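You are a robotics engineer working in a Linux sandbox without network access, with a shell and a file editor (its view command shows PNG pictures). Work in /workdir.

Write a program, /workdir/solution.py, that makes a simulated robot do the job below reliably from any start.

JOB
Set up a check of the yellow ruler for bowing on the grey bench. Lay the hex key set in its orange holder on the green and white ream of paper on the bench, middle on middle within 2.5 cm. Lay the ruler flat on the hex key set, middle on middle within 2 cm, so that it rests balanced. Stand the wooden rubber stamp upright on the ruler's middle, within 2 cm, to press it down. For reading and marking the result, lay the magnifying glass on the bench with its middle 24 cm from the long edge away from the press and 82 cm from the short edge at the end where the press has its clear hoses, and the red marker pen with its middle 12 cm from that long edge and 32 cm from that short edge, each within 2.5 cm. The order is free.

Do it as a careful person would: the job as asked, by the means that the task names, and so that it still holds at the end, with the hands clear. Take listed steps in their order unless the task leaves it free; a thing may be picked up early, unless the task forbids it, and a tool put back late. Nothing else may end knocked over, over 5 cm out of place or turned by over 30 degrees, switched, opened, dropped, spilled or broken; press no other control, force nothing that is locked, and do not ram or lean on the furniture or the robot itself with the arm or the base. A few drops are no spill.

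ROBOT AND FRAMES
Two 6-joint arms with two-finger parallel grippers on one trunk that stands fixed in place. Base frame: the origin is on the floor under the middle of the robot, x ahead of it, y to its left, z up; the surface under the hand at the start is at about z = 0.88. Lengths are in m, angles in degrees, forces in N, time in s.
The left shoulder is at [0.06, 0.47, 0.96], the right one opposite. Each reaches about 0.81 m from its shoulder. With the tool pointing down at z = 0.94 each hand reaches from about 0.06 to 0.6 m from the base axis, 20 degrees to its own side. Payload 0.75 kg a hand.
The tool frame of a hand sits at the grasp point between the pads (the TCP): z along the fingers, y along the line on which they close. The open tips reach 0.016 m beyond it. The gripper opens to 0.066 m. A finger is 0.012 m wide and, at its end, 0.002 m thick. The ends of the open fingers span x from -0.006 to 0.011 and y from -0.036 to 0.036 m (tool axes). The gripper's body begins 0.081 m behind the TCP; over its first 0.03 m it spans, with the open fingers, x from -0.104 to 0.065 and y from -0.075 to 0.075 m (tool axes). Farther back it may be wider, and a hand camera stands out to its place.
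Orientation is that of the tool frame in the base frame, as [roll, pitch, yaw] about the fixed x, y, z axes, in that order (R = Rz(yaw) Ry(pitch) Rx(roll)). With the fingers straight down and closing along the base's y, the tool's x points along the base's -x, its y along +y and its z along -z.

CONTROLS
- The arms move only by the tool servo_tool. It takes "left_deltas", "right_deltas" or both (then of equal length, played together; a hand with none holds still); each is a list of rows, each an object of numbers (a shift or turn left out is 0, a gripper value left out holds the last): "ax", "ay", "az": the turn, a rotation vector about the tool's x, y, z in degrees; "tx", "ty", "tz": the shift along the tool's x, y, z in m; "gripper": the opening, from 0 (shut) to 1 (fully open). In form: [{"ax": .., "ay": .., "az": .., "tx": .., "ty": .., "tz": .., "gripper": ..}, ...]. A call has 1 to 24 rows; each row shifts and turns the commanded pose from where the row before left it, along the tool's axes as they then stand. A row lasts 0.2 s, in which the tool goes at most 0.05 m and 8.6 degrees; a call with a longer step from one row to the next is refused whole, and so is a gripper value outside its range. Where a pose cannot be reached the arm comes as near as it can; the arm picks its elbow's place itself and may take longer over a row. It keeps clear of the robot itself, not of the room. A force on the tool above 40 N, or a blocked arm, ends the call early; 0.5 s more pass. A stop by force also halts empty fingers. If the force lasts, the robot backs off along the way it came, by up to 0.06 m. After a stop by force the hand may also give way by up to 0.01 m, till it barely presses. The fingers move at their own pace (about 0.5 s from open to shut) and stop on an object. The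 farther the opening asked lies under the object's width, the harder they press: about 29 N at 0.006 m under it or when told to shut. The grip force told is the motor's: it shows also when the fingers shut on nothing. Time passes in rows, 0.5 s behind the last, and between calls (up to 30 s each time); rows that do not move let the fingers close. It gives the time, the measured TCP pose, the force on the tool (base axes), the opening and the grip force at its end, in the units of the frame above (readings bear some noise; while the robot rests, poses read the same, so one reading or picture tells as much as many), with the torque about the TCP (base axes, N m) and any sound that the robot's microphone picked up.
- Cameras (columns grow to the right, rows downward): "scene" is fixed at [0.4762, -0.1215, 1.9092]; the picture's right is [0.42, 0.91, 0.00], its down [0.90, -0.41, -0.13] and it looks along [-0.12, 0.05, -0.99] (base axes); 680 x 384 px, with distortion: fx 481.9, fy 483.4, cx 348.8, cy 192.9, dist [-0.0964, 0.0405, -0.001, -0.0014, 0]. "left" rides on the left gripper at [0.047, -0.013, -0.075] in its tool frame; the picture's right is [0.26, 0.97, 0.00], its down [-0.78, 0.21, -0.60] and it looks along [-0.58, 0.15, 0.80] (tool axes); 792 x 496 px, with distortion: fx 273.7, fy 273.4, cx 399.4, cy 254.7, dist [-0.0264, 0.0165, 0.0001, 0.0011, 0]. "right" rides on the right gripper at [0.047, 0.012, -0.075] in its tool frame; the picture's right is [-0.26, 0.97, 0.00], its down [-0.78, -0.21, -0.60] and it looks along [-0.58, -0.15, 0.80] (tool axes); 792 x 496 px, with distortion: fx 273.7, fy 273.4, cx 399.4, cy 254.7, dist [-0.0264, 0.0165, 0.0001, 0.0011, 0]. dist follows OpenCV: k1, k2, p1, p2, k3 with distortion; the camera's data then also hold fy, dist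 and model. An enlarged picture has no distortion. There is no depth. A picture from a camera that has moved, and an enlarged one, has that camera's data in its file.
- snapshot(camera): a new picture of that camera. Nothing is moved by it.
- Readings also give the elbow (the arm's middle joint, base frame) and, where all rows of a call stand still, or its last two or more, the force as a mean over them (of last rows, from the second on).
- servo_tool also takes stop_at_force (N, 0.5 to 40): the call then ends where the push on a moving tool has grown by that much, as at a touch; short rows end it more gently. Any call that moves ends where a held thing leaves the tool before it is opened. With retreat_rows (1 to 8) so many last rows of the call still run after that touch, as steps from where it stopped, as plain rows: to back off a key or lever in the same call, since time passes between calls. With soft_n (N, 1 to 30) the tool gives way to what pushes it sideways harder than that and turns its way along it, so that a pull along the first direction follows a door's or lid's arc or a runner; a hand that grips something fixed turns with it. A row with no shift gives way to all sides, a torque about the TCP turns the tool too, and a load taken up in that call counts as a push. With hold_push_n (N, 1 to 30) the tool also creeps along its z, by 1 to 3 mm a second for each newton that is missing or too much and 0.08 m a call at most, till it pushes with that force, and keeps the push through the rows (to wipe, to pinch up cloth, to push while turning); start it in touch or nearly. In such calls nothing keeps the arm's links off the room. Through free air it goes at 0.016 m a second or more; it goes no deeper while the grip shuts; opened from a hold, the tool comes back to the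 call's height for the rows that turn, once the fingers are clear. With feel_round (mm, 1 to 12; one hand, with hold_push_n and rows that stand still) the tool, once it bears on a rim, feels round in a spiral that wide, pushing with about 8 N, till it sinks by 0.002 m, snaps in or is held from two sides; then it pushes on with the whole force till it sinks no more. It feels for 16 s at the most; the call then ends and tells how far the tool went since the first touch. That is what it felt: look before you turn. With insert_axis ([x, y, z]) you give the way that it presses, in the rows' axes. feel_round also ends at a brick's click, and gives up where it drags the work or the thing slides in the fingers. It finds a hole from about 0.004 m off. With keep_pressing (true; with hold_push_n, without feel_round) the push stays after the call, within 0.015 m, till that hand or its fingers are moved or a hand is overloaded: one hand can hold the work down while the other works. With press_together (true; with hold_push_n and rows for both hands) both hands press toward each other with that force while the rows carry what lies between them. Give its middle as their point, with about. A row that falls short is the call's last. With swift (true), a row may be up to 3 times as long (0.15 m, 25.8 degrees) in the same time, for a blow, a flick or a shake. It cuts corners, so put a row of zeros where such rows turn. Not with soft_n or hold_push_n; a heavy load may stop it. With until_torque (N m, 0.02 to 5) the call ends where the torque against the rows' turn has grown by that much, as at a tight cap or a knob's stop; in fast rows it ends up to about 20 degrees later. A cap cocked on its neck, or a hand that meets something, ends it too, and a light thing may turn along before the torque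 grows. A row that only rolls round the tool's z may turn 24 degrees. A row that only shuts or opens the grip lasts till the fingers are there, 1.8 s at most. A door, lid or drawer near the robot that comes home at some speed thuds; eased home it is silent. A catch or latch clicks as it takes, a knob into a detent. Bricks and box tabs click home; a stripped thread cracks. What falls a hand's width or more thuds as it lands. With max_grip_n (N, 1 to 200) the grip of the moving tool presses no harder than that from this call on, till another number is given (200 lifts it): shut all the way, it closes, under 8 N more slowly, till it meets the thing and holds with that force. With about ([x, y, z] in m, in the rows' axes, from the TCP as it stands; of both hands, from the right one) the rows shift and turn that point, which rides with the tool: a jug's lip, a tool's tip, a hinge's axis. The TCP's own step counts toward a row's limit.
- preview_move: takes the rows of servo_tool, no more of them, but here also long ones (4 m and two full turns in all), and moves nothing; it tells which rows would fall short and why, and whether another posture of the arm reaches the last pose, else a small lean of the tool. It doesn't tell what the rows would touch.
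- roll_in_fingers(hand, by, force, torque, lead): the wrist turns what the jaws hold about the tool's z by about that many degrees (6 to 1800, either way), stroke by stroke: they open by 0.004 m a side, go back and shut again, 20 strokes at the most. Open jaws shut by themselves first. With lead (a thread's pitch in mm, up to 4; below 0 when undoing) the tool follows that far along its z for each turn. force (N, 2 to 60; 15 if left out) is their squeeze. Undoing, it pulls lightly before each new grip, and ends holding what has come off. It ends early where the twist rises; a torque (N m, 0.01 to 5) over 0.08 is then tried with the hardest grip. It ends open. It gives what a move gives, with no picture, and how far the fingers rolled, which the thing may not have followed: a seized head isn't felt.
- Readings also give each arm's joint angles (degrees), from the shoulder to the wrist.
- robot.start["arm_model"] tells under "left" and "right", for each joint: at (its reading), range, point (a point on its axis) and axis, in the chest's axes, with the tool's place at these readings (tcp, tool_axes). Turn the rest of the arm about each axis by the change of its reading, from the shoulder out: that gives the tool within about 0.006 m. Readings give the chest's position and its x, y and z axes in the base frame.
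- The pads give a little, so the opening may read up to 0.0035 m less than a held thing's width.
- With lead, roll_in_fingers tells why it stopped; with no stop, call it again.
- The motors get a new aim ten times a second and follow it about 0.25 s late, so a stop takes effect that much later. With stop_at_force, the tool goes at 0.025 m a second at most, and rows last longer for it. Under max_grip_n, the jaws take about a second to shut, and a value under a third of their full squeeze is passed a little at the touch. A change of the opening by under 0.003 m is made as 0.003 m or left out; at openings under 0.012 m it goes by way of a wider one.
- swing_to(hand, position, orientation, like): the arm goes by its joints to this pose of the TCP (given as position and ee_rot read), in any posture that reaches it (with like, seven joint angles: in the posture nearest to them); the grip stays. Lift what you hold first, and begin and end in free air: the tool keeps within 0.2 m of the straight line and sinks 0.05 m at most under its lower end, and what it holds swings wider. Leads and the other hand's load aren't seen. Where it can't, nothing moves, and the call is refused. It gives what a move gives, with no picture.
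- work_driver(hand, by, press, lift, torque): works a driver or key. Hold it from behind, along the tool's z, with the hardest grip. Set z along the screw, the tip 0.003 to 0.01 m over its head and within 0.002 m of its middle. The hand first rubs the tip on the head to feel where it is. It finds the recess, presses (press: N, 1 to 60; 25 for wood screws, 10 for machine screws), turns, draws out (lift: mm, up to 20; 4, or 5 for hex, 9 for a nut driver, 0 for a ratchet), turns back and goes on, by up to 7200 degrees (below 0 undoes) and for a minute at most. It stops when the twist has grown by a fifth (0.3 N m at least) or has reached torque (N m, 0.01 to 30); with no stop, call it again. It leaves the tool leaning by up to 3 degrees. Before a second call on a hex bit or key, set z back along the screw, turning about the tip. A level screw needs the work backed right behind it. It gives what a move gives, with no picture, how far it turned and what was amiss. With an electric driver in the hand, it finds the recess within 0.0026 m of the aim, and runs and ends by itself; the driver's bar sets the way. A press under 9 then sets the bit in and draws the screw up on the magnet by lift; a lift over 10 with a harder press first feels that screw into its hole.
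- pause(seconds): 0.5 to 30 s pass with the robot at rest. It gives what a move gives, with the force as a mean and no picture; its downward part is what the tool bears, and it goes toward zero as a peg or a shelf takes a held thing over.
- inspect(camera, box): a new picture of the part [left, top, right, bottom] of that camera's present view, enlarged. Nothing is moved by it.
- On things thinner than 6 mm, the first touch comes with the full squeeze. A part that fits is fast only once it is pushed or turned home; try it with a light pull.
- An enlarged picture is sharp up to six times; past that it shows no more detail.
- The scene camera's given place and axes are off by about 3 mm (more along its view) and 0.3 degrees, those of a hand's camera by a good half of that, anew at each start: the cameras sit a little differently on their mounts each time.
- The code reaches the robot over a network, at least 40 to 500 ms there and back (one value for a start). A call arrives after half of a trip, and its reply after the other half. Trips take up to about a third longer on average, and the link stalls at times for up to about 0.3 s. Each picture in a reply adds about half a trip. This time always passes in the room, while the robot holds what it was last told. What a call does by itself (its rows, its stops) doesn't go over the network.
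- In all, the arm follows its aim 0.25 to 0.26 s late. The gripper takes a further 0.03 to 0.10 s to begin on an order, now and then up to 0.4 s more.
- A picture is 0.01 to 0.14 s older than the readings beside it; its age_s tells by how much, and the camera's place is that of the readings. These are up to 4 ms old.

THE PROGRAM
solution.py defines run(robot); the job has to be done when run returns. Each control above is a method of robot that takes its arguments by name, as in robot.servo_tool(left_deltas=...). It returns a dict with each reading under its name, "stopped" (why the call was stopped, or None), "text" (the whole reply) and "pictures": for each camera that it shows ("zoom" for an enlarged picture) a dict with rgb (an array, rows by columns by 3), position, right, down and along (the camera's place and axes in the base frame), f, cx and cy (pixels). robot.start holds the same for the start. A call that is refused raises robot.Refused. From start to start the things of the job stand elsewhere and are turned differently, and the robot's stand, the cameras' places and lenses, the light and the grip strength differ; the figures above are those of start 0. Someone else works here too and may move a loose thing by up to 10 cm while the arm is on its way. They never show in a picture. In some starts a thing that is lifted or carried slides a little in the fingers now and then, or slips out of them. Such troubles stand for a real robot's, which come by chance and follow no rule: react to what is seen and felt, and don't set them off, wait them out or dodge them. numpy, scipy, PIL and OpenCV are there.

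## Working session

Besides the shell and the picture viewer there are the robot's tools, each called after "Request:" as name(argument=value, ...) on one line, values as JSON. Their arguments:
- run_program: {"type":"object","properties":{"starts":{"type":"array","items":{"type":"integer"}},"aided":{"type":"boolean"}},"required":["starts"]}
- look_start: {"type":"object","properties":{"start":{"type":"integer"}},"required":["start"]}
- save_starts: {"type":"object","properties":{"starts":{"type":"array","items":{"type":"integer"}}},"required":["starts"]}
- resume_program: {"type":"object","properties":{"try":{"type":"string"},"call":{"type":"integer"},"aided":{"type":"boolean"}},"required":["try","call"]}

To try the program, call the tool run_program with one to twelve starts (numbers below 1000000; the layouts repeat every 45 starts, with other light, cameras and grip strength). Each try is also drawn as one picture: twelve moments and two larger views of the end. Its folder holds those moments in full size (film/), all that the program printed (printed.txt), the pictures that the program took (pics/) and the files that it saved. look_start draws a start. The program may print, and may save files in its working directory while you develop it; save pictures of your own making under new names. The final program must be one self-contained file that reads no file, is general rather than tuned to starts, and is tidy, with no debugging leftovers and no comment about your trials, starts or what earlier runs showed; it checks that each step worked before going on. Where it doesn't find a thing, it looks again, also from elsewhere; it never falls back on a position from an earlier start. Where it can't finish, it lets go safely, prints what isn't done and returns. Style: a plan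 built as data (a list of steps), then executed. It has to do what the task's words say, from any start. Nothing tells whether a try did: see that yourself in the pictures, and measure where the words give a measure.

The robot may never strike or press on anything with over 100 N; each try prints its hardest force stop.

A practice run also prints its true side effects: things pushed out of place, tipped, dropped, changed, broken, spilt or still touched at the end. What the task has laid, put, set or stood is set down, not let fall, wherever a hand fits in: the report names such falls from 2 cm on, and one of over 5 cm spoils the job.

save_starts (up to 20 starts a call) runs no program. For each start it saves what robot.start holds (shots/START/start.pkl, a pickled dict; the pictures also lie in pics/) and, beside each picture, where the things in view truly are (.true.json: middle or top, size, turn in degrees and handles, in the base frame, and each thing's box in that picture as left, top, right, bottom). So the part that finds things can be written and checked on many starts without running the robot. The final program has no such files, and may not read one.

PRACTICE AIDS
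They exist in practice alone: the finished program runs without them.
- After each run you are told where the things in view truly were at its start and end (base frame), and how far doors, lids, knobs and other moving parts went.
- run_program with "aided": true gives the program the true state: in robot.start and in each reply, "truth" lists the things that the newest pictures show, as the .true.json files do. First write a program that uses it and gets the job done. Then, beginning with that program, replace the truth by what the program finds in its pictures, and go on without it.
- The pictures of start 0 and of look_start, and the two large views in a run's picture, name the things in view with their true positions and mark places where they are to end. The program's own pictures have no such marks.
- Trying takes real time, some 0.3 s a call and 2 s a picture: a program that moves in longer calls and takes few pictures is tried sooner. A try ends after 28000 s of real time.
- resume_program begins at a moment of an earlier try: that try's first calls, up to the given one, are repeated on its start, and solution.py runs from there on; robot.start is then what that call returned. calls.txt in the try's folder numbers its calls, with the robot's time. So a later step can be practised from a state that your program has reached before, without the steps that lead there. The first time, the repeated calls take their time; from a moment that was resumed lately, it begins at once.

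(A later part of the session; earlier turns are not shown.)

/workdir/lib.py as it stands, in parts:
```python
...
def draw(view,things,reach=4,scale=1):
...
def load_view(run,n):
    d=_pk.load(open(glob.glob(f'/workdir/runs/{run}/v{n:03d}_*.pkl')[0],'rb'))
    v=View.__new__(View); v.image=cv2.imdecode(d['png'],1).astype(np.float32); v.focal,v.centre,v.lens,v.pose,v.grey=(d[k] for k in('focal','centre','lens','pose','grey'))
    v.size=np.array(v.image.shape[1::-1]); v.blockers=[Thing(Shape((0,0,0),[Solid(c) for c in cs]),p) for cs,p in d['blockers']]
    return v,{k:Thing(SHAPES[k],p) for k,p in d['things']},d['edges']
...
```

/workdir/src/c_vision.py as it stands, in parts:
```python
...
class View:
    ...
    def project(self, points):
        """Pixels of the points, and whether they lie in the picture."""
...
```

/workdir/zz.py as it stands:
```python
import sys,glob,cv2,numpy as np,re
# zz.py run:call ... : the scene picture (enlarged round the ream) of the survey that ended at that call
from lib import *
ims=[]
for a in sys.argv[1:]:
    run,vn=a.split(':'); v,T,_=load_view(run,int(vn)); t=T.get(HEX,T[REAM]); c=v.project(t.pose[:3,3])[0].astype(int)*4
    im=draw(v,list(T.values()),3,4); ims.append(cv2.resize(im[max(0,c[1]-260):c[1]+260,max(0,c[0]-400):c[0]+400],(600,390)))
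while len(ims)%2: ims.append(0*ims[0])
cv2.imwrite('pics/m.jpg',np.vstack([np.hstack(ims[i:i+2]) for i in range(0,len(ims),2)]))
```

Request:
run_program(starts=[181,186,187,188,189,190,191,192,193,194,195,196])

```text
start 181: the program ran to its end; ended at 525 s after 454 calls; force stops 0; side effects: none; picture: runs/029_start181/film.png
truly, at the start (base frame, m): hex key set middle [0.353, 0.247, 0.894], turned -180.0 degrees; ream of paper middle [0.52, 0.04, 0.906], turned 180.0 degrees; ruler middle [0.373, -0.159, 0.881], turned -180.0 degrees; rubber stamp middle [0.44, -0.241, 0.919], turned -180.0 degrees; magnifying glass middle [0.375, -0.386, 0.889], turned -180.0 degrees; layout bench top [0.62, -0.28, 0.88], turned -180.0 degrees; marker pen middle [0.465, 0.388, 0.889], turned -180.0 degrees
truly, at the end (base frame, m): hex key set middle [0.519, 0.041, 0.946], turned 140.0 degrees; ream of paper middle [0.52, 0.04, 0.906], turned 180.0 degrees; ruler middle [0.521, 0.042, 0.962], turned -130.0 degrees; rubber stamp middle [0.52, 0.042, 1.002], turned 75.0 degrees; magnifying glass middle [0.504, -0.305, 0.889], turned -139.0 degrees; layout bench top [0.62, -0.28, 0.88], turned -180.0 degrees; marker pen middle [0.389, 0.198, 0.889], turned -180.0 degrees
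truly, parts that move: air blast knob turns from -120 (shut) to 120 (open) degrees: 0 at the start, 0 to 0 on the way, 0 at the end
Trouble: the ruler is not where it was.
Trouble: the right arm stopped in row 10 (right hand): the held thing left the tool; the c
Trouble: the right arm stopped in row 9 (right hand): the held thing left the tool; the co
Trouble: the right arm stopped in row 19 (right hand): the held thing left the tool; the c
Trouble: the right arm stopped in row 24 (right hand): the held thing left the tool; the c
All is done.

start 186: the program ran to its end; ended at 386 s after 339 calls; force stops 0; side effects: none; picture: runs/029_start186/film.png
truly, at the start (base frame, m): hex key set middle [0.455, 0.26, 0.894], turned -180.0 degrees; ream of paper middle [0.47, 0.04, 0.906], turned 180.0 degrees; ruler middle [0.337, -0.15, 0.881], turned -180.0 degrees; rubber stamp middle [0.537, -0.17, 0.919], turned -180.0 degrees; magnifying glass middle [0.388, -0.296, 0.889], turned -180.0 degrees; layout bench top [0.57, -0.28, 0.88], turned -180.0 degrees; marker pen middle [0.338, 0.316, 0.889], turned -180.0 degrees; blank blue card middle [0.62, 0.245, 0.88], its own corners [[0.52, 0.397, 0.88], [0.51, 0.1, 0.88], [0.72, 0.093, 0.88], [0.73, 0.39, 0.88]], 100% lying open
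truly, at the end (base frame, m): hex key set middle [0.471, 0.04, 0.946], turned 130.0 degrees; ream of paper middle [0.47, 0.04, 0.906], turned 180.0 degrees; ruler middle [0.468, 0.039, 0.962], turned -132.0 degrees; rubber stamp middle [0.47, 0.039, 1.002], turned -120.0 degrees; magnifying glass middle [0.454, -0.297, 0.889], turned -110.0 degrees; layout bench top [0.57, -0.28, 0.88], turned -180.0 degrees; marker pen middle [0.342, 0.198, 0.889], turned -180.0 degrees
truly, parts that move: air blast knob turns from -120 (shut) to 120 (open) degrees: 0 at the start, 0 to 0 on the way, 0 at the end; spray bottle trigger turns from 0 (shut) to 20 (open) degrees: -0 at the start, -0 to -0 on the way, -0 at the end
Trouble: the ruler is not where it was.
All is done.

start 187: the program ran to its end; ended at 457 s after 320 calls; force stops 0; side effects: none; picture: runs/029_start187/film.png
truly, at the start (base frame, m): hex key set middle [0.444, 0.134, 0.894], turned 180.0 degrees; ream of paper middle [0.455, -0.03, 0.906], turned 178.0 degrees; ruler middle [0.329, -0.175, 0.881], turned 180.0 degrees; rubber stamp middle [0.468, -0.241, 0.919], turned 180.0 degrees; magnifying glass middle [0.367, -0.484, 0.889], turned 180.0 degrees; layout bench top [0.57, -0.33, 0.88], turned 180.0 degrees; marker pen middle [0.42, 0.29, 0.889], turned 180.0 degrees; finished work tray middle [0.615, -0.495, 0.895], turned -90.0 degrees; gold flower proof card middle [0.615, -0.495, 0.884], its own corners [[0.51, -0.347, 0.884], [0.51, -0.644, 0.884], [0.72, -0.644, 0.884], [0.72, -0.347, 0.884]], 100% lying open
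truly, at the end (base frame, m): hex key set middle [0.455, -0.031, 0.946], turned 128.0 degrees; ream of paper middle [0.455, -0.03, 0.906], turned 178.0 degrees; ruler middle [0.453, -0.03, 0.962], turned -103.0 degrees; rubber stamp middle [0.455, -0.028, 1.002], turned -131.0 degrees; magnifying glass middle [0.453, -0.349, 0.889], turned 89.0 degrees; layout bench top [0.57, -0.33, 0.88], turned 180.0 degrees; marker pen middle [0.342, 0.149, 0.889], turned 139.0 degrees
truly, parts that move: air blast knob turns from -120 (shut) to 120 (open) degrees: 0 at the start, 0 to 0 on the way, 0 at the end
Trouble: the magnifying glass is not where it was.
All is done.

start 188: the program ran to its end; ended at 430 s after 299 calls; force stops 0; side effects: none; picture: runs/029_start188/film.png
truly, at the start (base frame, m): hex key set middle [0.419, 0.21, 0.894], turned -180.0 degrees; ream of paper middle [0.52, 0.04, 0.906], turned 180.0 degrees; ruler middle [0.387, -0.153, 0.881], turned -180.0 degrees; rubber stamp middle [0.488, -0.241, 0.919], turned -180.0 degrees; magnifying glass middle [0.337, -0.441, 0.889], turned 180.0 degrees; layout bench top [0.62, -0.28, 0.88], turned -180.0 degrees; marker pen middle [0.404, 0.425, 0.889], turned -180.0 degrees
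truly, at the end (base frame, m): hex key set middle [0.521, 0.039, 0.946], turned 140.0 degrees; ream of paper middle [0.52, 0.04, 0.906], turned 180.0 degrees; ruler middle [0.52, 0.04, 0.962], turned -130.0 degrees; rubber stamp middle [0.52, 0.041, 1.002], turned -100.0 degrees; magnifying glass middle [0.508, -0.302, 0.889], turned -139.0 degrees; layout bench top [0.62, -0.28, 0.88], turned -180.0 degrees; marker pen middle [0.39, 0.198, 0.889], turned -180.0 degrees
truly, parts that move: air blast knob turns from -120 (shut) to 120 (open) degrees: 0 at the start, 0 to 0 on the way, 0 at the end
All is done.

start 189: the program ran to its end; ended at 400 s after 213 calls; force stops 0; side effects: hex key set was not pressed home; hex key set was dropped, not set down; hex key set was let fall 6 cm into its place; picture: runs/029_start189/film.png
truly, at the start (base frame, m): hex key set middle [0.48, 0.141, 0.894], turned -180.0 degrees; ream of paper middle [0.52, -0.01, 0.906], turned 180.0 degrees; ruler middle [0.461, -0.218, 0.881], turned -180.0 degrees; rubber stamp middle [0.351, -0.376, 0.919], turned -180.0 degrees; magnifying glass middle [0.427, -0.458, 0.889], turned -180.0 degrees; layout bench top [0.62, -0.33, 0.88], turned -180.0 degrees; marker pen middle [0.442, 0.204, 0.889], turned -180.0 degrees
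truly, at the end (base frame, m): hex key set middle [0.47, 0.134, 0.898], turned 179.0 degrees; ream of paper middle [0.52, -0.01, 0.906], turned 180.0 degrees; ruler middle [0.461, -0.218, 0.881], turned -180.0 degrees; rubber stamp middle [0.351, -0.376, 0.919], turned -180.0 degrees; magnifying glass middle [0.503, -0.349, 0.889], turned -110.0 degrees; layout bench top [0.62, -0.33, 0.88], turned -180.0 degrees; marker pen middle [0.386, 0.148, 0.89], turned -130.0 degrees
truly, parts that move: air blast knob turns from -120 (shut) to 120 (open) degrees: 0 at the start, 0 to 0 on the way, 0 at the end
Trouble: the marker pen is not where it was.
Trouble: the left arm stopped in row 12 (left hand): the held thing left the tool; the com
Trouble: no way was found to go on.
Not done: hex key set, ruler, rubber stamp.

start 190: the program ran to its end; ended at 493 s after 367 calls; force stops 0; side effects: ruler was not pressed home; ruler doesn't lie flat; picture: runs/029_start190/film.png
truly, at the start (base frame, m): hex key set middle [0.398, 0.314, 0.894], turned 180.0 degrees; ream of paper middle [0.422, 0.11, 0.906], turned -176.0 degrees; ruler middle [0.401, -0.05, 0.881], turned 180.0 degrees; rubber stamp middle [0.434, -0.279, 0.919], turned 180.0 degrees; magnifying glass middle [0.423, -0.411, 0.889], turned 180.0 degrees; layout bench top [0.62, -0.18, 0.88], turned 180.0 degrees; marker pen middle [0.379, 0.494, 0.889], turned 180.0 degrees; finished work tray middle [0.665, -0.345, 0.895], turned -90.0 degrees; gold flower proof card middle [0.665, -0.345, 0.884], its own corners [[0.56, -0.197, 0.884], [0.56, -0.494, 0.884], [0.77, -0.494, 0.884], [0.77, -0.197, 0.884]], 100% lying open
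truly, at the end (base frame, m): hex key set middle [0.423, 0.109, 0.946], turned 95.0 degrees; ream of paper middle [0.422, 0.11, 0.906], turned -176.0 degrees; ruler middle [0.482, -0.212, 0.903], turned 168.0 degrees; rubber stamp middle [0.434, -0.279, 0.919], turned 180.0 degrees; magnifying glass middle [0.506, -0.206, 0.889], turned 95.0 degrees; layout bench top [0.62, -0.18, 0.88], turned 180.0 degrees; marker pen middle [0.39, 0.298, 0.889], turned -166.0 degrees
Trouble: the hex key set is not where it was.
Trouble: the left arm stopped in row 20 (left hand): the held thing left the tool; the com
Trouble: the right arm stopped in row 21 (right hand): the held thing left the tool; the c
Trouble: no way was found to go on.
Not done: ruler, rubber stamp.

start 191: the program ran to its end; ended at 354 s after 290 calls; force stops 0; side effects: none; picture: runs/029_start191/film.png
truly, at the start (base frame, m): hex key set middle [0.425, 0.136, 0.894], turned 180.0 degrees; ream of paper middle [0.425, -0.027, 0.906], turned -171.0 degrees; ruler middle [0.351, -0.206, 0.881], turned 180.0 degrees; rubber stamp middle [0.317, -0.259, 0.919], turned 180.0 degrees; magnifying glass middle [0.333, -0.511, 0.889], turned 180.0 degrees; layout bench top [0.57, -0.33, 0.88], turned 180.0 degrees; marker pen middle [0.351, 0.225, 0.889], turned 180.0 degrees; blank blue card middle [0.62, 0.195, 0.88], its own corners [[0.52, 0.347, 0.88], [0.51, 0.05, 0.88], [0.72, 0.043, 0.88], [0.73, 0.339, 0.88]], 100% lying open
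truly, at the end (base frame, m): hex key set middle [0.427, -0.03, 0.946], turned 129.0 degrees; ream of paper middle [0.425, -0.027, 0.906], turned -171.0 degrees; ruler middle [0.424, -0.033, 0.962], turned 48.0 degrees; rubber stamp middle [0.424, -0.032, 1.002], turned -140.0 degrees; magnifying glass middle [0.455, -0.352, 0.889], turned 89.0 degrees; layout bench top [0.57, -0.33, 0.88], turned 180.0 degrees; marker pen middle [0.341, 0.149, 0.889], turned 129.0 degrees
truly, parts that move: air blast knob turns from -120 (shut) to 120 (open) degrees: 0 at the start, 0 to 0 on the way, 0 at the end
All is done.

start 192: the program ran to its end; ended at 438 s after 408 calls; force stops 0; side effects: none; picture: runs/029_start192/film.png
truly, at the start (base frame, m): hex key set middle [0.417, 0.187, 0.894], turned -180.0 degrees; ream of paper middle [0.553, -0.032, 0.906], turned 114.0 degrees; ruler middle [0.314, -0.196, 0.881], turned -180.0 degrees; rubber stamp middle [0.437, -0.283, 0.919], turned -180.0 degrees; magnifying glass middle [0.378, -0.395, 0.889], turned -180.0 degrees; layout bench top [0.57, -0.33, 0.88], turned -180.0 degrees; marker pen middle [0.388, 0.229, 0.889], turned -180.0 degrees; finished work tray middle [0.615, -0.495, 0.895], turned -90.0 degrees; gold flower proof card middle [0.615, -0.495, 0.884], its own corners [[0.51, -0.347, 0.884], [0.51, -0.644, 0.884], [0.72, -0.644, 0.884], [0.72, -0.347, 0.884]], 100% lying open; blank blue card middle [0.62, 0.195, 0.88], its own corners [[0.52, 0.347, 0.88], [0.51, 0.05, 0.88], [0.72, 0.043, 0.88], [0.73, 0.34, 0.88]], 100% lying open
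truly, at the end (base frame, m): hex key set middle [0.55, -0.026, 0.946], turned 134.0 degrees; ream of paper middle [0.553, -0.032, 0.906], turned 114.0 degrees; ruler middle [0.549, -0.026, 0.962], turned -136.0 degrees; rubber stamp middle [0.547, -0.025, 1.002], turned -116.0 degrees; magnifying glass middle [0.453, -0.348, 0.889], turned -106.0 degrees; layout bench top [0.57, -0.33, 0.88], turned -180.0 degrees; marker pen middle [0.338, 0.149, 0.889], turned 134.0 degrees
truly, parts that move: air blast knob turns from -120 (shut) to 120 (open) degrees: 0 at the start, 0 to 0 on the way, 0 at the end
Trouble: the left arm stopped in row 7 (left hand): the held thing left the tool; the comm
Trouble: the right arm stopped in row 19 (right hand): the held thing left the tool; the c
All is done.

start 193: the program ran to its end; ended at 490 s after 369 calls; force stops 0; side effects: none; picture: runs/029_start193/film.png
truly, at the start (base frame, m): hex key set middle [0.277, 0.213, 0.894], turned -180.0 degrees; ream of paper middle [0.592, 0.097, 0.906], turned -178.0 degrees; ruler middle [0.321, -0.124, 0.881], turned -180.0 degrees; rubber stamp middle [0.364, -0.195, 0.919], turned -180.0 degrees; magnifying glass middle [0.376, -0.388, 0.889], turned -180.0 degrees; layout bench top [0.57, -0.23, 0.88], turned -180.0 degrees; marker pen middle [0.388, 0.388, 0.889], turned -180.0 degrees; blank blue card middle [0.62, 0.295, 0.88], its own corners [[0.52, 0.447, 0.88], [0.51, 0.15, 0.88], [0.72, 0.143, 0.88], [0.73, 0.44, 0.88]], 100% lying open
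truly, at the end (base frame, m): hex key set middle [0.594, 0.096, 0.946], turned 121.0 degrees; ream of paper middle [0.592, 0.097, 0.906], turned -178.0 degrees; ruler middle [0.591, 0.097, 0.962], turned -7.0 degrees; rubber stamp middle [0.591, 0.095, 1.002], turned -178.0 degrees; magnifying glass middle [0.456, -0.251, 0.889], turned -108.0 degrees; layout bench top [0.57, -0.23, 0.88], turned -180.0 degrees; marker pen middle [0.341, 0.247, 0.889], turned 142.0 degrees
truly, parts that move: air blast knob turns from -120 (shut) to 120 (open) degrees: 0 at the start, 0 to 0 on the way, 0 at the end; sheet gap knob turns from 0 (shut) to 180 (open) degrees: 0 at the start, 0 to 0 on the way, 0 at the end
All is done.

start 194: the program ran to its end; ended at 426 s after 364 calls; force stops 0; side effects: none; picture: runs/029_start194/film.png
truly, at the start (base frame, m): hex key set middle [0.448, 0.179, 0.894], turned 180.0 degrees; ream of paper middle [0.537, -0.03, 0.906], turned -91.0 degrees; ruler middle [0.366, -0.204, 0.881], turned 180.0 degrees; rubber stamp middle [0.622, -0.28, 0.919], turned 180.0 degrees; magnifying glass middle [0.373, -0.454, 0.889], turned 180.0 degrees; layout bench top [0.62, -0.33, 0.88], turned 180.0 degrees; marker pen middle [0.404, 0.29, 0.889], turned 180.0 degrees; blank blue card middle [0.67, 0.195, 0.88], its own corners [[0.57, 0.347, 0.88], [0.56, 0.05, 0.88], [0.77, 0.043, 0.88], [0.78, 0.339, 0.88]], 100% lying open
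truly, at the end (base frame, m): hex key set middle [0.537, -0.03, 0.946], turned 129.0 degrees; ream of paper middle [0.537, -0.03, 0.906], turned -91.0 degrees; ruler middle [0.538, -0.029, 0.962], turned -141.0 degrees; rubber stamp middle [0.539, -0.028, 1.002], turned -142.0 degrees; magnifying glass middle [0.504, -0.353, 0.889], turned -101.0 degrees; layout bench top [0.62, -0.33, 0.88], turned 180.0 degrees; marker pen middle [0.39, 0.15, 0.889], turned 179.0 degrees
truly, parts that move: air blast knob turns from -120 (shut) to 120 (open) degrees: 0 at the start, 0 to 0 on the way, 0 at the end; main switch turns from 0 (shut) to 90 (open) degrees: 90 at the start, 90 to 90 on the way, 90 at the end
Trouble: the ruler is not where it was.
Trouble: the right arm stopped in row 7 (right hand): the held thing left the tool; the co
All is done.

start 195: the program ran to its end; ended at 334 s after 291 calls; force stops 0; side effects: none; picture: runs/029_start195/film.png
truly, at the start (base frame, m): hex key set middle [0.309, 0.235, 0.894], turned 180.0 degrees; ream of paper middle [0.47, -0.01, 0.906], turned 180.0 degrees; ruler middle [0.41, -0.171, 0.881], turned 180.0 degrees; rubber stamp middle [0.356, -0.278, 0.919], turned 180.0 degrees; magnifying glass middle [0.341, -0.395, 0.889], turned 180.0 degrees; layout bench top [0.57, -0.33, 0.88], turned 180.0 degrees; marker pen middle [0.424, 0.287, 0.889], turned 180.0 degrees; blank blue card middle [0.62, 0.195, 0.88], its own corners [[0.52, 0.347, 0.88], [0.51, 0.05, 0.88], [0.72, 0.043, 0.88], [0.73, 0.339, 0.88]], 100% lying open
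truly, at the end (base frame, m): hex key set middle [0.47, -0.01, 0.946], turned 130.0 degrees; ream of paper middle [0.47, -0.01, 0.906], turned 180.0 degrees; ruler middle [0.47, -0.01, 0.962], turned -133.0 degrees; rubber stamp middle [0.471, -0.009, 1.002], turned -140.0 degrees; magnifying glass middle [0.455, -0.357, 0.889], turned -110.0 degrees; layout bench top [0.57, -0.33, 0.88], turned 180.0 degrees; marker pen middle [0.341, 0.148, 0.889], turned -180.0 degrees
truly, parts that move: air blast knob turns from -120 (shut) to 120 (open) degrees: 0 at the start, 0 to 0 on the way, 0 at the end
All is done.

start 196: the program ran to its end; ended at 811 s after 598 calls; force stops 0; side effects: none; picture: runs/029_start196/film.png
truly, at the start (base frame, m): hex key set middle [0.387, 0.099, 0.894], turned -180.0 degrees; ream of paper middle [0.397, -0.051, 0.906], turned -177.0 degrees; ruler middle [0.4, -0.241, 0.881], turned -180.0 degrees; rubber stamp middle [0.529, -0.3, 0.919], turned -180.0 degrees; magnifying glass middle [0.331, -0.437, 0.889], turned -180.0 degrees; layout bench top [0.57, -0.38, 0.88], turned -180.0 degrees; marker pen middle [0.427, 0.355, 0.889], turned -180.0 degrees; blank blue card middle [0.62, 0.145, 0.88], its own corners [[0.52, 0.297, 0.88], [0.51, 0.0, 0.88], [0.72, -0.007, 0.88], [0.73, 0.29, 0.88]], 100% lying open
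truly, at the end (base frame, m): hex key set middle [0.398, -0.051, 0.946], turned 123.0 degrees; ream of paper middle [0.397, -0.051, 0.906], turned -177.0 degrees; ruler middle [0.397, -0.051, 0.962], turned -128.0 degrees; rubber stamp middle [0.399, -0.05, 1.002], turned -137.0 degrees; magnifying glass middle [0.455, -0.401, 0.889], turned -137.0 degrees; layout bench top [0.57, -0.38, 0.88], turned -180.0 degrees; marker pen middle [0.341, 0.097, 0.888], turned -17.0 degrees
Trouble: the left arm stopped in row 10 (left hand): the held thing left the tool; the com
Trouble: the ruler is not where it was.
All is done.
```

```bash
cd /workdir; for s in 189 190 196 181; do echo == $s; ./ev.sh 029_start$s | cut -c1-150; done; grep "survey v" runs/029_start189/dev.txt | cut -c1-260;  grep "survey v" runs/029_start190/dev.txt | cut -c1-260; cat ev.sh; ls runs/029_start189/film
```

```text
== 189
[11 t4] MOVE marker pen left cost 1.7 lean 0 up 1 roll 0 s 2 to [377.2 153.4 889.2] yaw 50
[20 t34] >>> Trouble: the marker pen is not where it was.
[31 t44] MOVE marker pen left cost 1.5 lean 0 up 1 roll 0 s 2 to [377.2 153.4 889.2] yaw 50
[92 t136] MOVE magnifying glass right cost 2.3 lean 0 up 1 roll 0 s 10 to [ 499.9 -342.3 889. ] yaw 70
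[154 t227] MOVE hex key set left cost 6.8 lean 30 up 1 roll -11 s -16 to [514.2 -7.5 946.5] yaw -30
[176 t278] stopped in row 12 (left hand): the held thing left the tool
[192 t290] >>> Trouble: no way was found to go on.
== 190
[17 t4] MOVE hex key set left cost 0.1 lean 0 up 1 roll 0 s 2 to [421.1 108.3 946.5] yaw -6
[26 t37] >>> Trouble: the hex key set is not where it was.
[44 t46] MOVE marker pen left cost 0.5 lean 0 up 1 roll 0 s -28 to [388.7 295.4 889.2] yaw 14
[108 t134] MOVE magnifying glass right cost 2.0 lean 0 up 1 roll 0 s 10 to [ 504. -205.2 889. ] yaw -86
[178 t231] MOVE hex key set left cost 6.5 lean 15 up 1 roll -11 s 3 to [421.2 108.4 946.5] yaw -16
[200 t302] stopped in row 20 (left hand): the held thing left the tool
[220 t314] MOVE hex key set left cost 0.1 lean 0 up 1 roll 0 s -2 to [421.2 108.3 946.5] yaw 94
[275 t387] MOVE ruler right cost 10.2 lean 0 up 1 roll 0 s 17 to [ 440. -500. 881.5] yaw -40
[306 t442] stopped in row 21 (right hand): the held thing left the tool
[325 t454] >>> Trouble: no way was found to go on.
== 196
[10 t4] MOVE magnifying glass right cost 1.7 lean 23 up 1 roll 0 s 8 to [ 459.2 -400.5 889. ] yaw 43
[69 t84] MOVE hex key set left cost 5.1 lean 23 up 1 roll -11 s -15 to [400.3 -51.5 946.5] yaw -37
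[92 t142] stopped in row 10 (left hand): the held thing left the tool
[104 t152] MOVE marker pen left cost 7.2 lean -7 up 1 roll 0 s 52 to [343.2 111.1 889.2] yaw -177
[170 t251] MOVE hex key set left cost 15.3 SLIDE lean 20 up 1 roll 0 s -1 to [387.8 134.2 894. ] yaw -3
[221 t332] MOVE hex key set left cost 15.4 SLIDE lean 35 up 1 roll 0 s -6 to [389.6 137.2 894. ] yaw -3
[273 t412] MOVE hex key set left cost 15.1 SLIDE lean 0 up 1 roll 0 s 2 to [389.8 142.6 894. ] yaw -3
[324 t490] MOVE hex key set left cost 1.6 lean 30 up 1 roll 0 s -16 to [400.3 -51.5 946.5] yaw -57
[382 t560] MOVE marker pen left cost 0.6 lean 15 up 1 roll 0 s 19 to [343.8 99.1 889.2] yaw 163
[407 t595] stopped in row 10 (left hand): the held thing left the tool
[419 t604] MOVE marker pen left cost 0.7 lean 15 up 1 roll 0 s 19 to [343.8 99.1 889.2] yaw 163
[477 t672] MOVE ruler right cost 0.1 lean 7 up 1 roll 0 s 3 to [401.2 -51.2 962. ] yaw 53
[532 t734] MOVE rubber stamp right cost 0.2 lean 23 up 1 roll 0 s -0 to [ 400.3 -51. 1002.5] yaw 43
[555 t766] >>> Trouble: the ruler is not where it was.
[569 t771] MOVE rubber stamp right cost 0.1 lean 23 up 1 roll 0 s -0 to [ 400.3 -51. 1002.5] yaw 43
== 181
[11 t3] MOVE hex key set left cost 0.7 lean 30 up 1 roll 0 s -1 to [514.4 34.2 946.5] yaw -40
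[66 t74] MOVE marker pen left cost 0.2 lean 0 up 1 roll 0 s 2 to [384.4 192. 889.2] yaw -0
[120 t139] MOVE ruler right cost 1.6 lean 38 up 1 roll 0 s -18 to [513.9 36.4 962. ] yaw 50
[129 t154] >>> Trouble: the ruler is not where it was.
[140 t163] MOVE ruler right cost 1.7 lean 38 up 1 roll 0 s -33 to [513.9 36.3 962. ] yaw 50
[164 t193] stopped in row 10 (right hand): the held thing left the tool
[176 t203] MOVE ruler right cost 1.7 lean 38 up 1 roll 0 s -33 to [513.9 36.3 962. ] yaw 50
[204 t236] stopped in row 9 (right hand): the held thing left the tool
[216 t246] MOVE ruler right cost 1.7 lean 38 up 1 roll 0 s -33 to [513.9 36.3 962. ] yaw 50
[243 t281] stopped in row 19 (right hand): the held thing left the tool
[256 t291] MOVE magnifying glass right cost 1.5 lean 23 up 1 roll 0 s 8 to [ 498. -308.3 889. ] yaw 40
[308 t350] MOVE ruler right cost 10.6 lean -7 up 1 roll 0 s -1 to [ 320. -250. 881.5] yaw -100
[339 t392] stopped in row 24 (right hand): the held thing left the tool
[350 t401] MOVE ruler right cost 2.0 lean 38 up 1 roll 0 s 33 to [513.9 36.3 962. ] yaw -130
[401 t460] MOVE rubber stamp right cost 1.9 lean 52 up 1 roll 0 s 2 to [ 515. 37.3 1002.5] yaw -100
[11 t4] survey v1  rea:0.514,-0.008,0.880,-0 hex:0.474,0.145,0.880,-0 rul:0.455,-0.215,0.880,0 rub:0.346,-0.373,0.880,0 mag:0.423,-0.455,0.880,-0 mar:0.436,0.207,0.880,-0
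[31 t44] survey v7  rea:0.514,-0.007,0.880,-0 hex:0.474,0.145,0.880,-0 rul:0.455,-0.215,0.880,0 rub:0.345,-0.373,0.880,0 mag:0.423,-0.455,0.880,-0 mar:0.451,0.264,0.880,-8
[92 t136] survey v18  rea:0.514,-0.007,0.880,-0 hex:0.474,0.145,0.880,-0 rul:0.455,-0.215,0.880,0 rub:0.345,-0.373,0.880,0 mag:0.423,-0.455,0.880,-0 mar:0.379,0.152,0.880,50
[154 t227] survey v30  rea:0.514,-0.007,0.880,-0 hex:0.474,0.145,0.880,-0 rul:0.455,-0.215,0.880,0 rub:0.345,-0.373,0.880,0 mar:0.379,0.152,0.880,50 mag:0.498,-0.345,0.880,71
[192 t290] survey v36  rea:0.514,-0.007,0.880,-0 rul:0.455,-0.215,0.880,0 rub:0.345,-0.373,0.880,0 mar:0.379,0.152,0.880,50 mag:0.498,-0.345,0.880,71 hex:0.464,0.138,0.880,-1RP[90.  0.]
[199 t290] survey v37  rea:0.514,-0.007,0.880,-0 rul:0.455,-0.215,0.880,0 rub:0.345,-0.373,0.880,0 mar:0.379,0.152,0.880,50 mag:0.498,-0.345,0.880,71 hex:0.464,0.138,0.880,-1RP[90.  0.]
[206 t290] survey v38  rea:0.514,-0.007,0.880,-0 rul:0.455,-0.215,0.880,0 rub:0.345,-0.373,0.880,0 mar:0.379,0.152,0.880,50 mag:0.498,-0.345,0.880,71 hex:0.464,0.138,0.880,-1RP[90.  0.]
[213 t290] survey v39  rea:0.514,-0.007,0.880,-0 rul:0.455,-0.215,0.880,0 rub:0.345,-0.373,0.880,0 mar:0.379,0.152,0.880,50 mag:0.498,-0.345,0.880,71 hex:0.464,0.138,0.880,-1RP[90.  0.]
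[17 t4] survey v1  rea:0.421,0.108,0.880,4 hex:0.398,0.312,0.880,0 rul:0.402,-0.050,0.880,0 rub:0.433,-0.277,0.880,180 mag:0.424,-0.408,0.880,-0 mar:0.379,0.489,0.880,-1
[44 t46] survey v6  rea:0.421,0.108,0.880,4 rul:0.402,-0.050,0.880,0 rub:0.433,-0.277,0.880,180 mag:0.424,-0.408,0.880,-0 mar:0.379,0.489,0.880,-1 hex:0.459,0.253,0.880,-2
[108 t134] survey v17  rea:0.421,0.108,0.880,4 rul:0.402,-0.050,0.880,0 rub:0.433,-0.277,0.880,180 mag:0.424,-0.408,0.880,-0 hex:0.459,0.253,0.880,-2 mar:0.390,0.295,0.880,14
[178 t231] survey v29  rea:0.421,0.108,0.880,4 rul:0.402,-0.050,0.880,0 rub:0.433,-0.277,0.880,180 hex:0.459,0.253,0.880,-2 mar:0.390,0.295,0.880,14 mag:0.505,-0.205,0.880,-85
[220 t314] survey v35  rea:0.421,0.108,0.880,4 rul:0.402,-0.050,0.880,0 rub:0.433,-0.277,0.880,180 mar:0.390,0.295,0.880,14 mag:0.505,-0.205,0.880,-85 hex:0.442,0.151,0.932,167
[275 t387] survey v46  rea:0.421,0.108,0.880,4 rul:0.402,-0.050,0.880,0 rub:0.433,-0.277,0.880,180 mar:0.390,0.295,0.880,14 mag:0.505,-0.205,0.880,-85 hex:0.422,0.107,0.932,94
[325 t454] survey v52  rea:0.421,0.108,0.880,4 rub:0.433,-0.277,0.880,180 mar:0.390,0.295,0.880,14 mag:0.505,-0.205,0.880,-85 hex:0.422,0.107,0.932,94 rul:0.483,-0.213,0.880,-13
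[339 t454] survey v53  rea:0.421,0.108,0.880,4 rub:0.433,-0.277,0.880,180 mar:0.390,0.295,0.880,14 mag:0.505,-0.205,0.880,-85 hex:0.422,0.107,0.932,94 rul:0.483,-0.213,0.880,-13
[353 t454] survey v54  rea:0.421,0.108,0.880,4 rub:0.433,-0.277,0.880,180 mar:0.390,0.295,0.880,14 mag:0.505,-0.205,0.880,-85 hex:0.422,0.107,0.932,94 rul:0.483,-0.213,0.880,-13
[367 t454] survey v55  rea:0.421,0.108,0.880,4 rub:0.433,-0.277,0.880,180 mar:0.390,0.295,0.880,14 mag:0.505,-0.205,0.880,-85 hex:0.422,0.107,0.932,94 rul:0.483,-0.213,0.880,-13
#!/bin/bash
# events of a run: ev.sh 014_start45
grep "MOVE\|Trouble\|STOP\|FORCED" runs/$1/dev.txt | sed 's/STOP\/SOUND servo_tool //; s/; the commanded.*//; s/>>> Trouble: the .* arm stopped.*//; s/  */ /g' | awk 'NF>2' | awk '{k=$0; sub(/^\[[^]]*\]/,"",k); if(k!=p) print; p=k}' | cut -c1-130
00_0s.png
01_24s.png
02_45s.png
03_66s.png
04_88s.png
05_107s.png
06_136s.png
07_159s.png
08_197s.png
09_243s.png
10_290s.png
11_400s.png
```

```bash
cd /workdir && python3 zz.py 029_start189:30 029_start189:36 029_start196:25; cp pics/m.jpg pics/m1.jpg; python3 - <<'E'
from lib import *
ims=[]
for n in (46,52):
    v,T,_=load_view('029_start190',n); c=v.project(np.array([.45,-.18,.88]))[0].astype(int)*4
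    ims.append(cv2.resize(draw(v,list(T.values()),3,4)[max(0,c[1]-300):c[1]+300,max(0,c[0]-400):c[0]+400],(600,450)))
a=cv2.imread('pics/m1.jpg')[:390]
cv2.imwrite('pics/m.jpg',np.vstack([a,np.hstack(ims)]))
E
sed -n '/\[154 t227\] MOVE/,/\[192 t290\] survey/p' runs/029_start189/dev.txt | cut -c1-170 | tail -14
```

```text
[170 t266]       line [ 1.2 -0.5  0. ] off [ 0.2  0.2  1.8 -0.   0.   0.1]
[170 t266]     settled in 1 [ 0.2  0.2  1.8 -0.   0.   0.1] trim [0. 0. 0. 0. 0. 0.]
[171 t268]       line [-0.1 -0.1 -8.7] off [ 1.   1.1  0.6  0.1 -0.4  0.3]
[172 t269]       line [-1.  -1.1 -9.3] off [ 0.2  0.4  1.1 -0.2 -0.1 -0. ]
[173 t270]       line [-0.2 -0.5 -9.7] off [-0.3 -0.5  0.8 -0.2 -0.1  0.2]
[174 t272]       line [ 0.3  0.5 -1.8] off [-0.7 -0.4  0.6 -0.2  0.   0.1]
[174 t272]     settled in 1 [-0.7 -0.4  0.6 -0.2  0.   0.1] trim [0. 0. 0. 0. 0. 0.]
[175 t274]     grip 0.0 -> 35.9 f 33.1 moved [ 0.5  0.1 -0.2  0.1 -0.1 -0.4]
[176 t278] STOP/SOUND servo_tool stopped in row 12 (left hand): the held thing left the tool; the commanded pose is now the measured one t: 277.5 / left_position: [0.4812
[176 t278] >>> Trouble: the left arm stopped in row 12 (left hand): the held thing left the tool; the commanded pose is now the measured one.
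[177 t279]     grip 48.0 -> 47.8 f 0.1 moved [0. 0. 0. 0. 0. 0.]
[178 t281]       line [ 0.  0. 28.] off [ 0.8 -0.5  0.9 -0.2 -0.4 -0.2]
[180 t289]   travelled left off [-0.7  0.2 -0.9  0.  -0.2  0.5] q [-79. -29. 106.   4. 102.  -8.]
[192 t290] survey v36  rea:0.514,-0.007,0.880,-0 rul:0.455,-0.215,0.880,0 rub:0.345,-0.373,0.880,0 mar:0.379,0.152,0.880,50 mag:0.498,-0.345,0.880,71 hex:0.464,0.138,0.88Traceback (most recent call last):
  File "/workdir/zz.py", line 7, in <module>
    im=draw(v,list(T.values()),3,4); ims.append(cv2.resize(im[max(0,c[1]-260):c[1]+260,max(0,c[0]-400):c[0]+400],(600,390)))
                                                ~~~~~~~~~~^^^^^^^^^^^^^^^^^^^^^^^^^^^^^^^^^^^^^^^^^^^^^^^^^^^^^^^^^^^^^^^^^
cv2.error: OpenCV(4.12.0) /io/opencv/modules/imgproc/src/resize.cpp:4208: error: (-215:Assertion failed) !ssize.empty() in function 'resize'

Traceback (most recent call last):
  File "<stdin>", line 7, in <module>
ValueError: all the input array dimensions except for the concatenation axis must match exactly, but along dimension 1, the array at index 0 has size 1632 and the array at index 1 has size 1200
```

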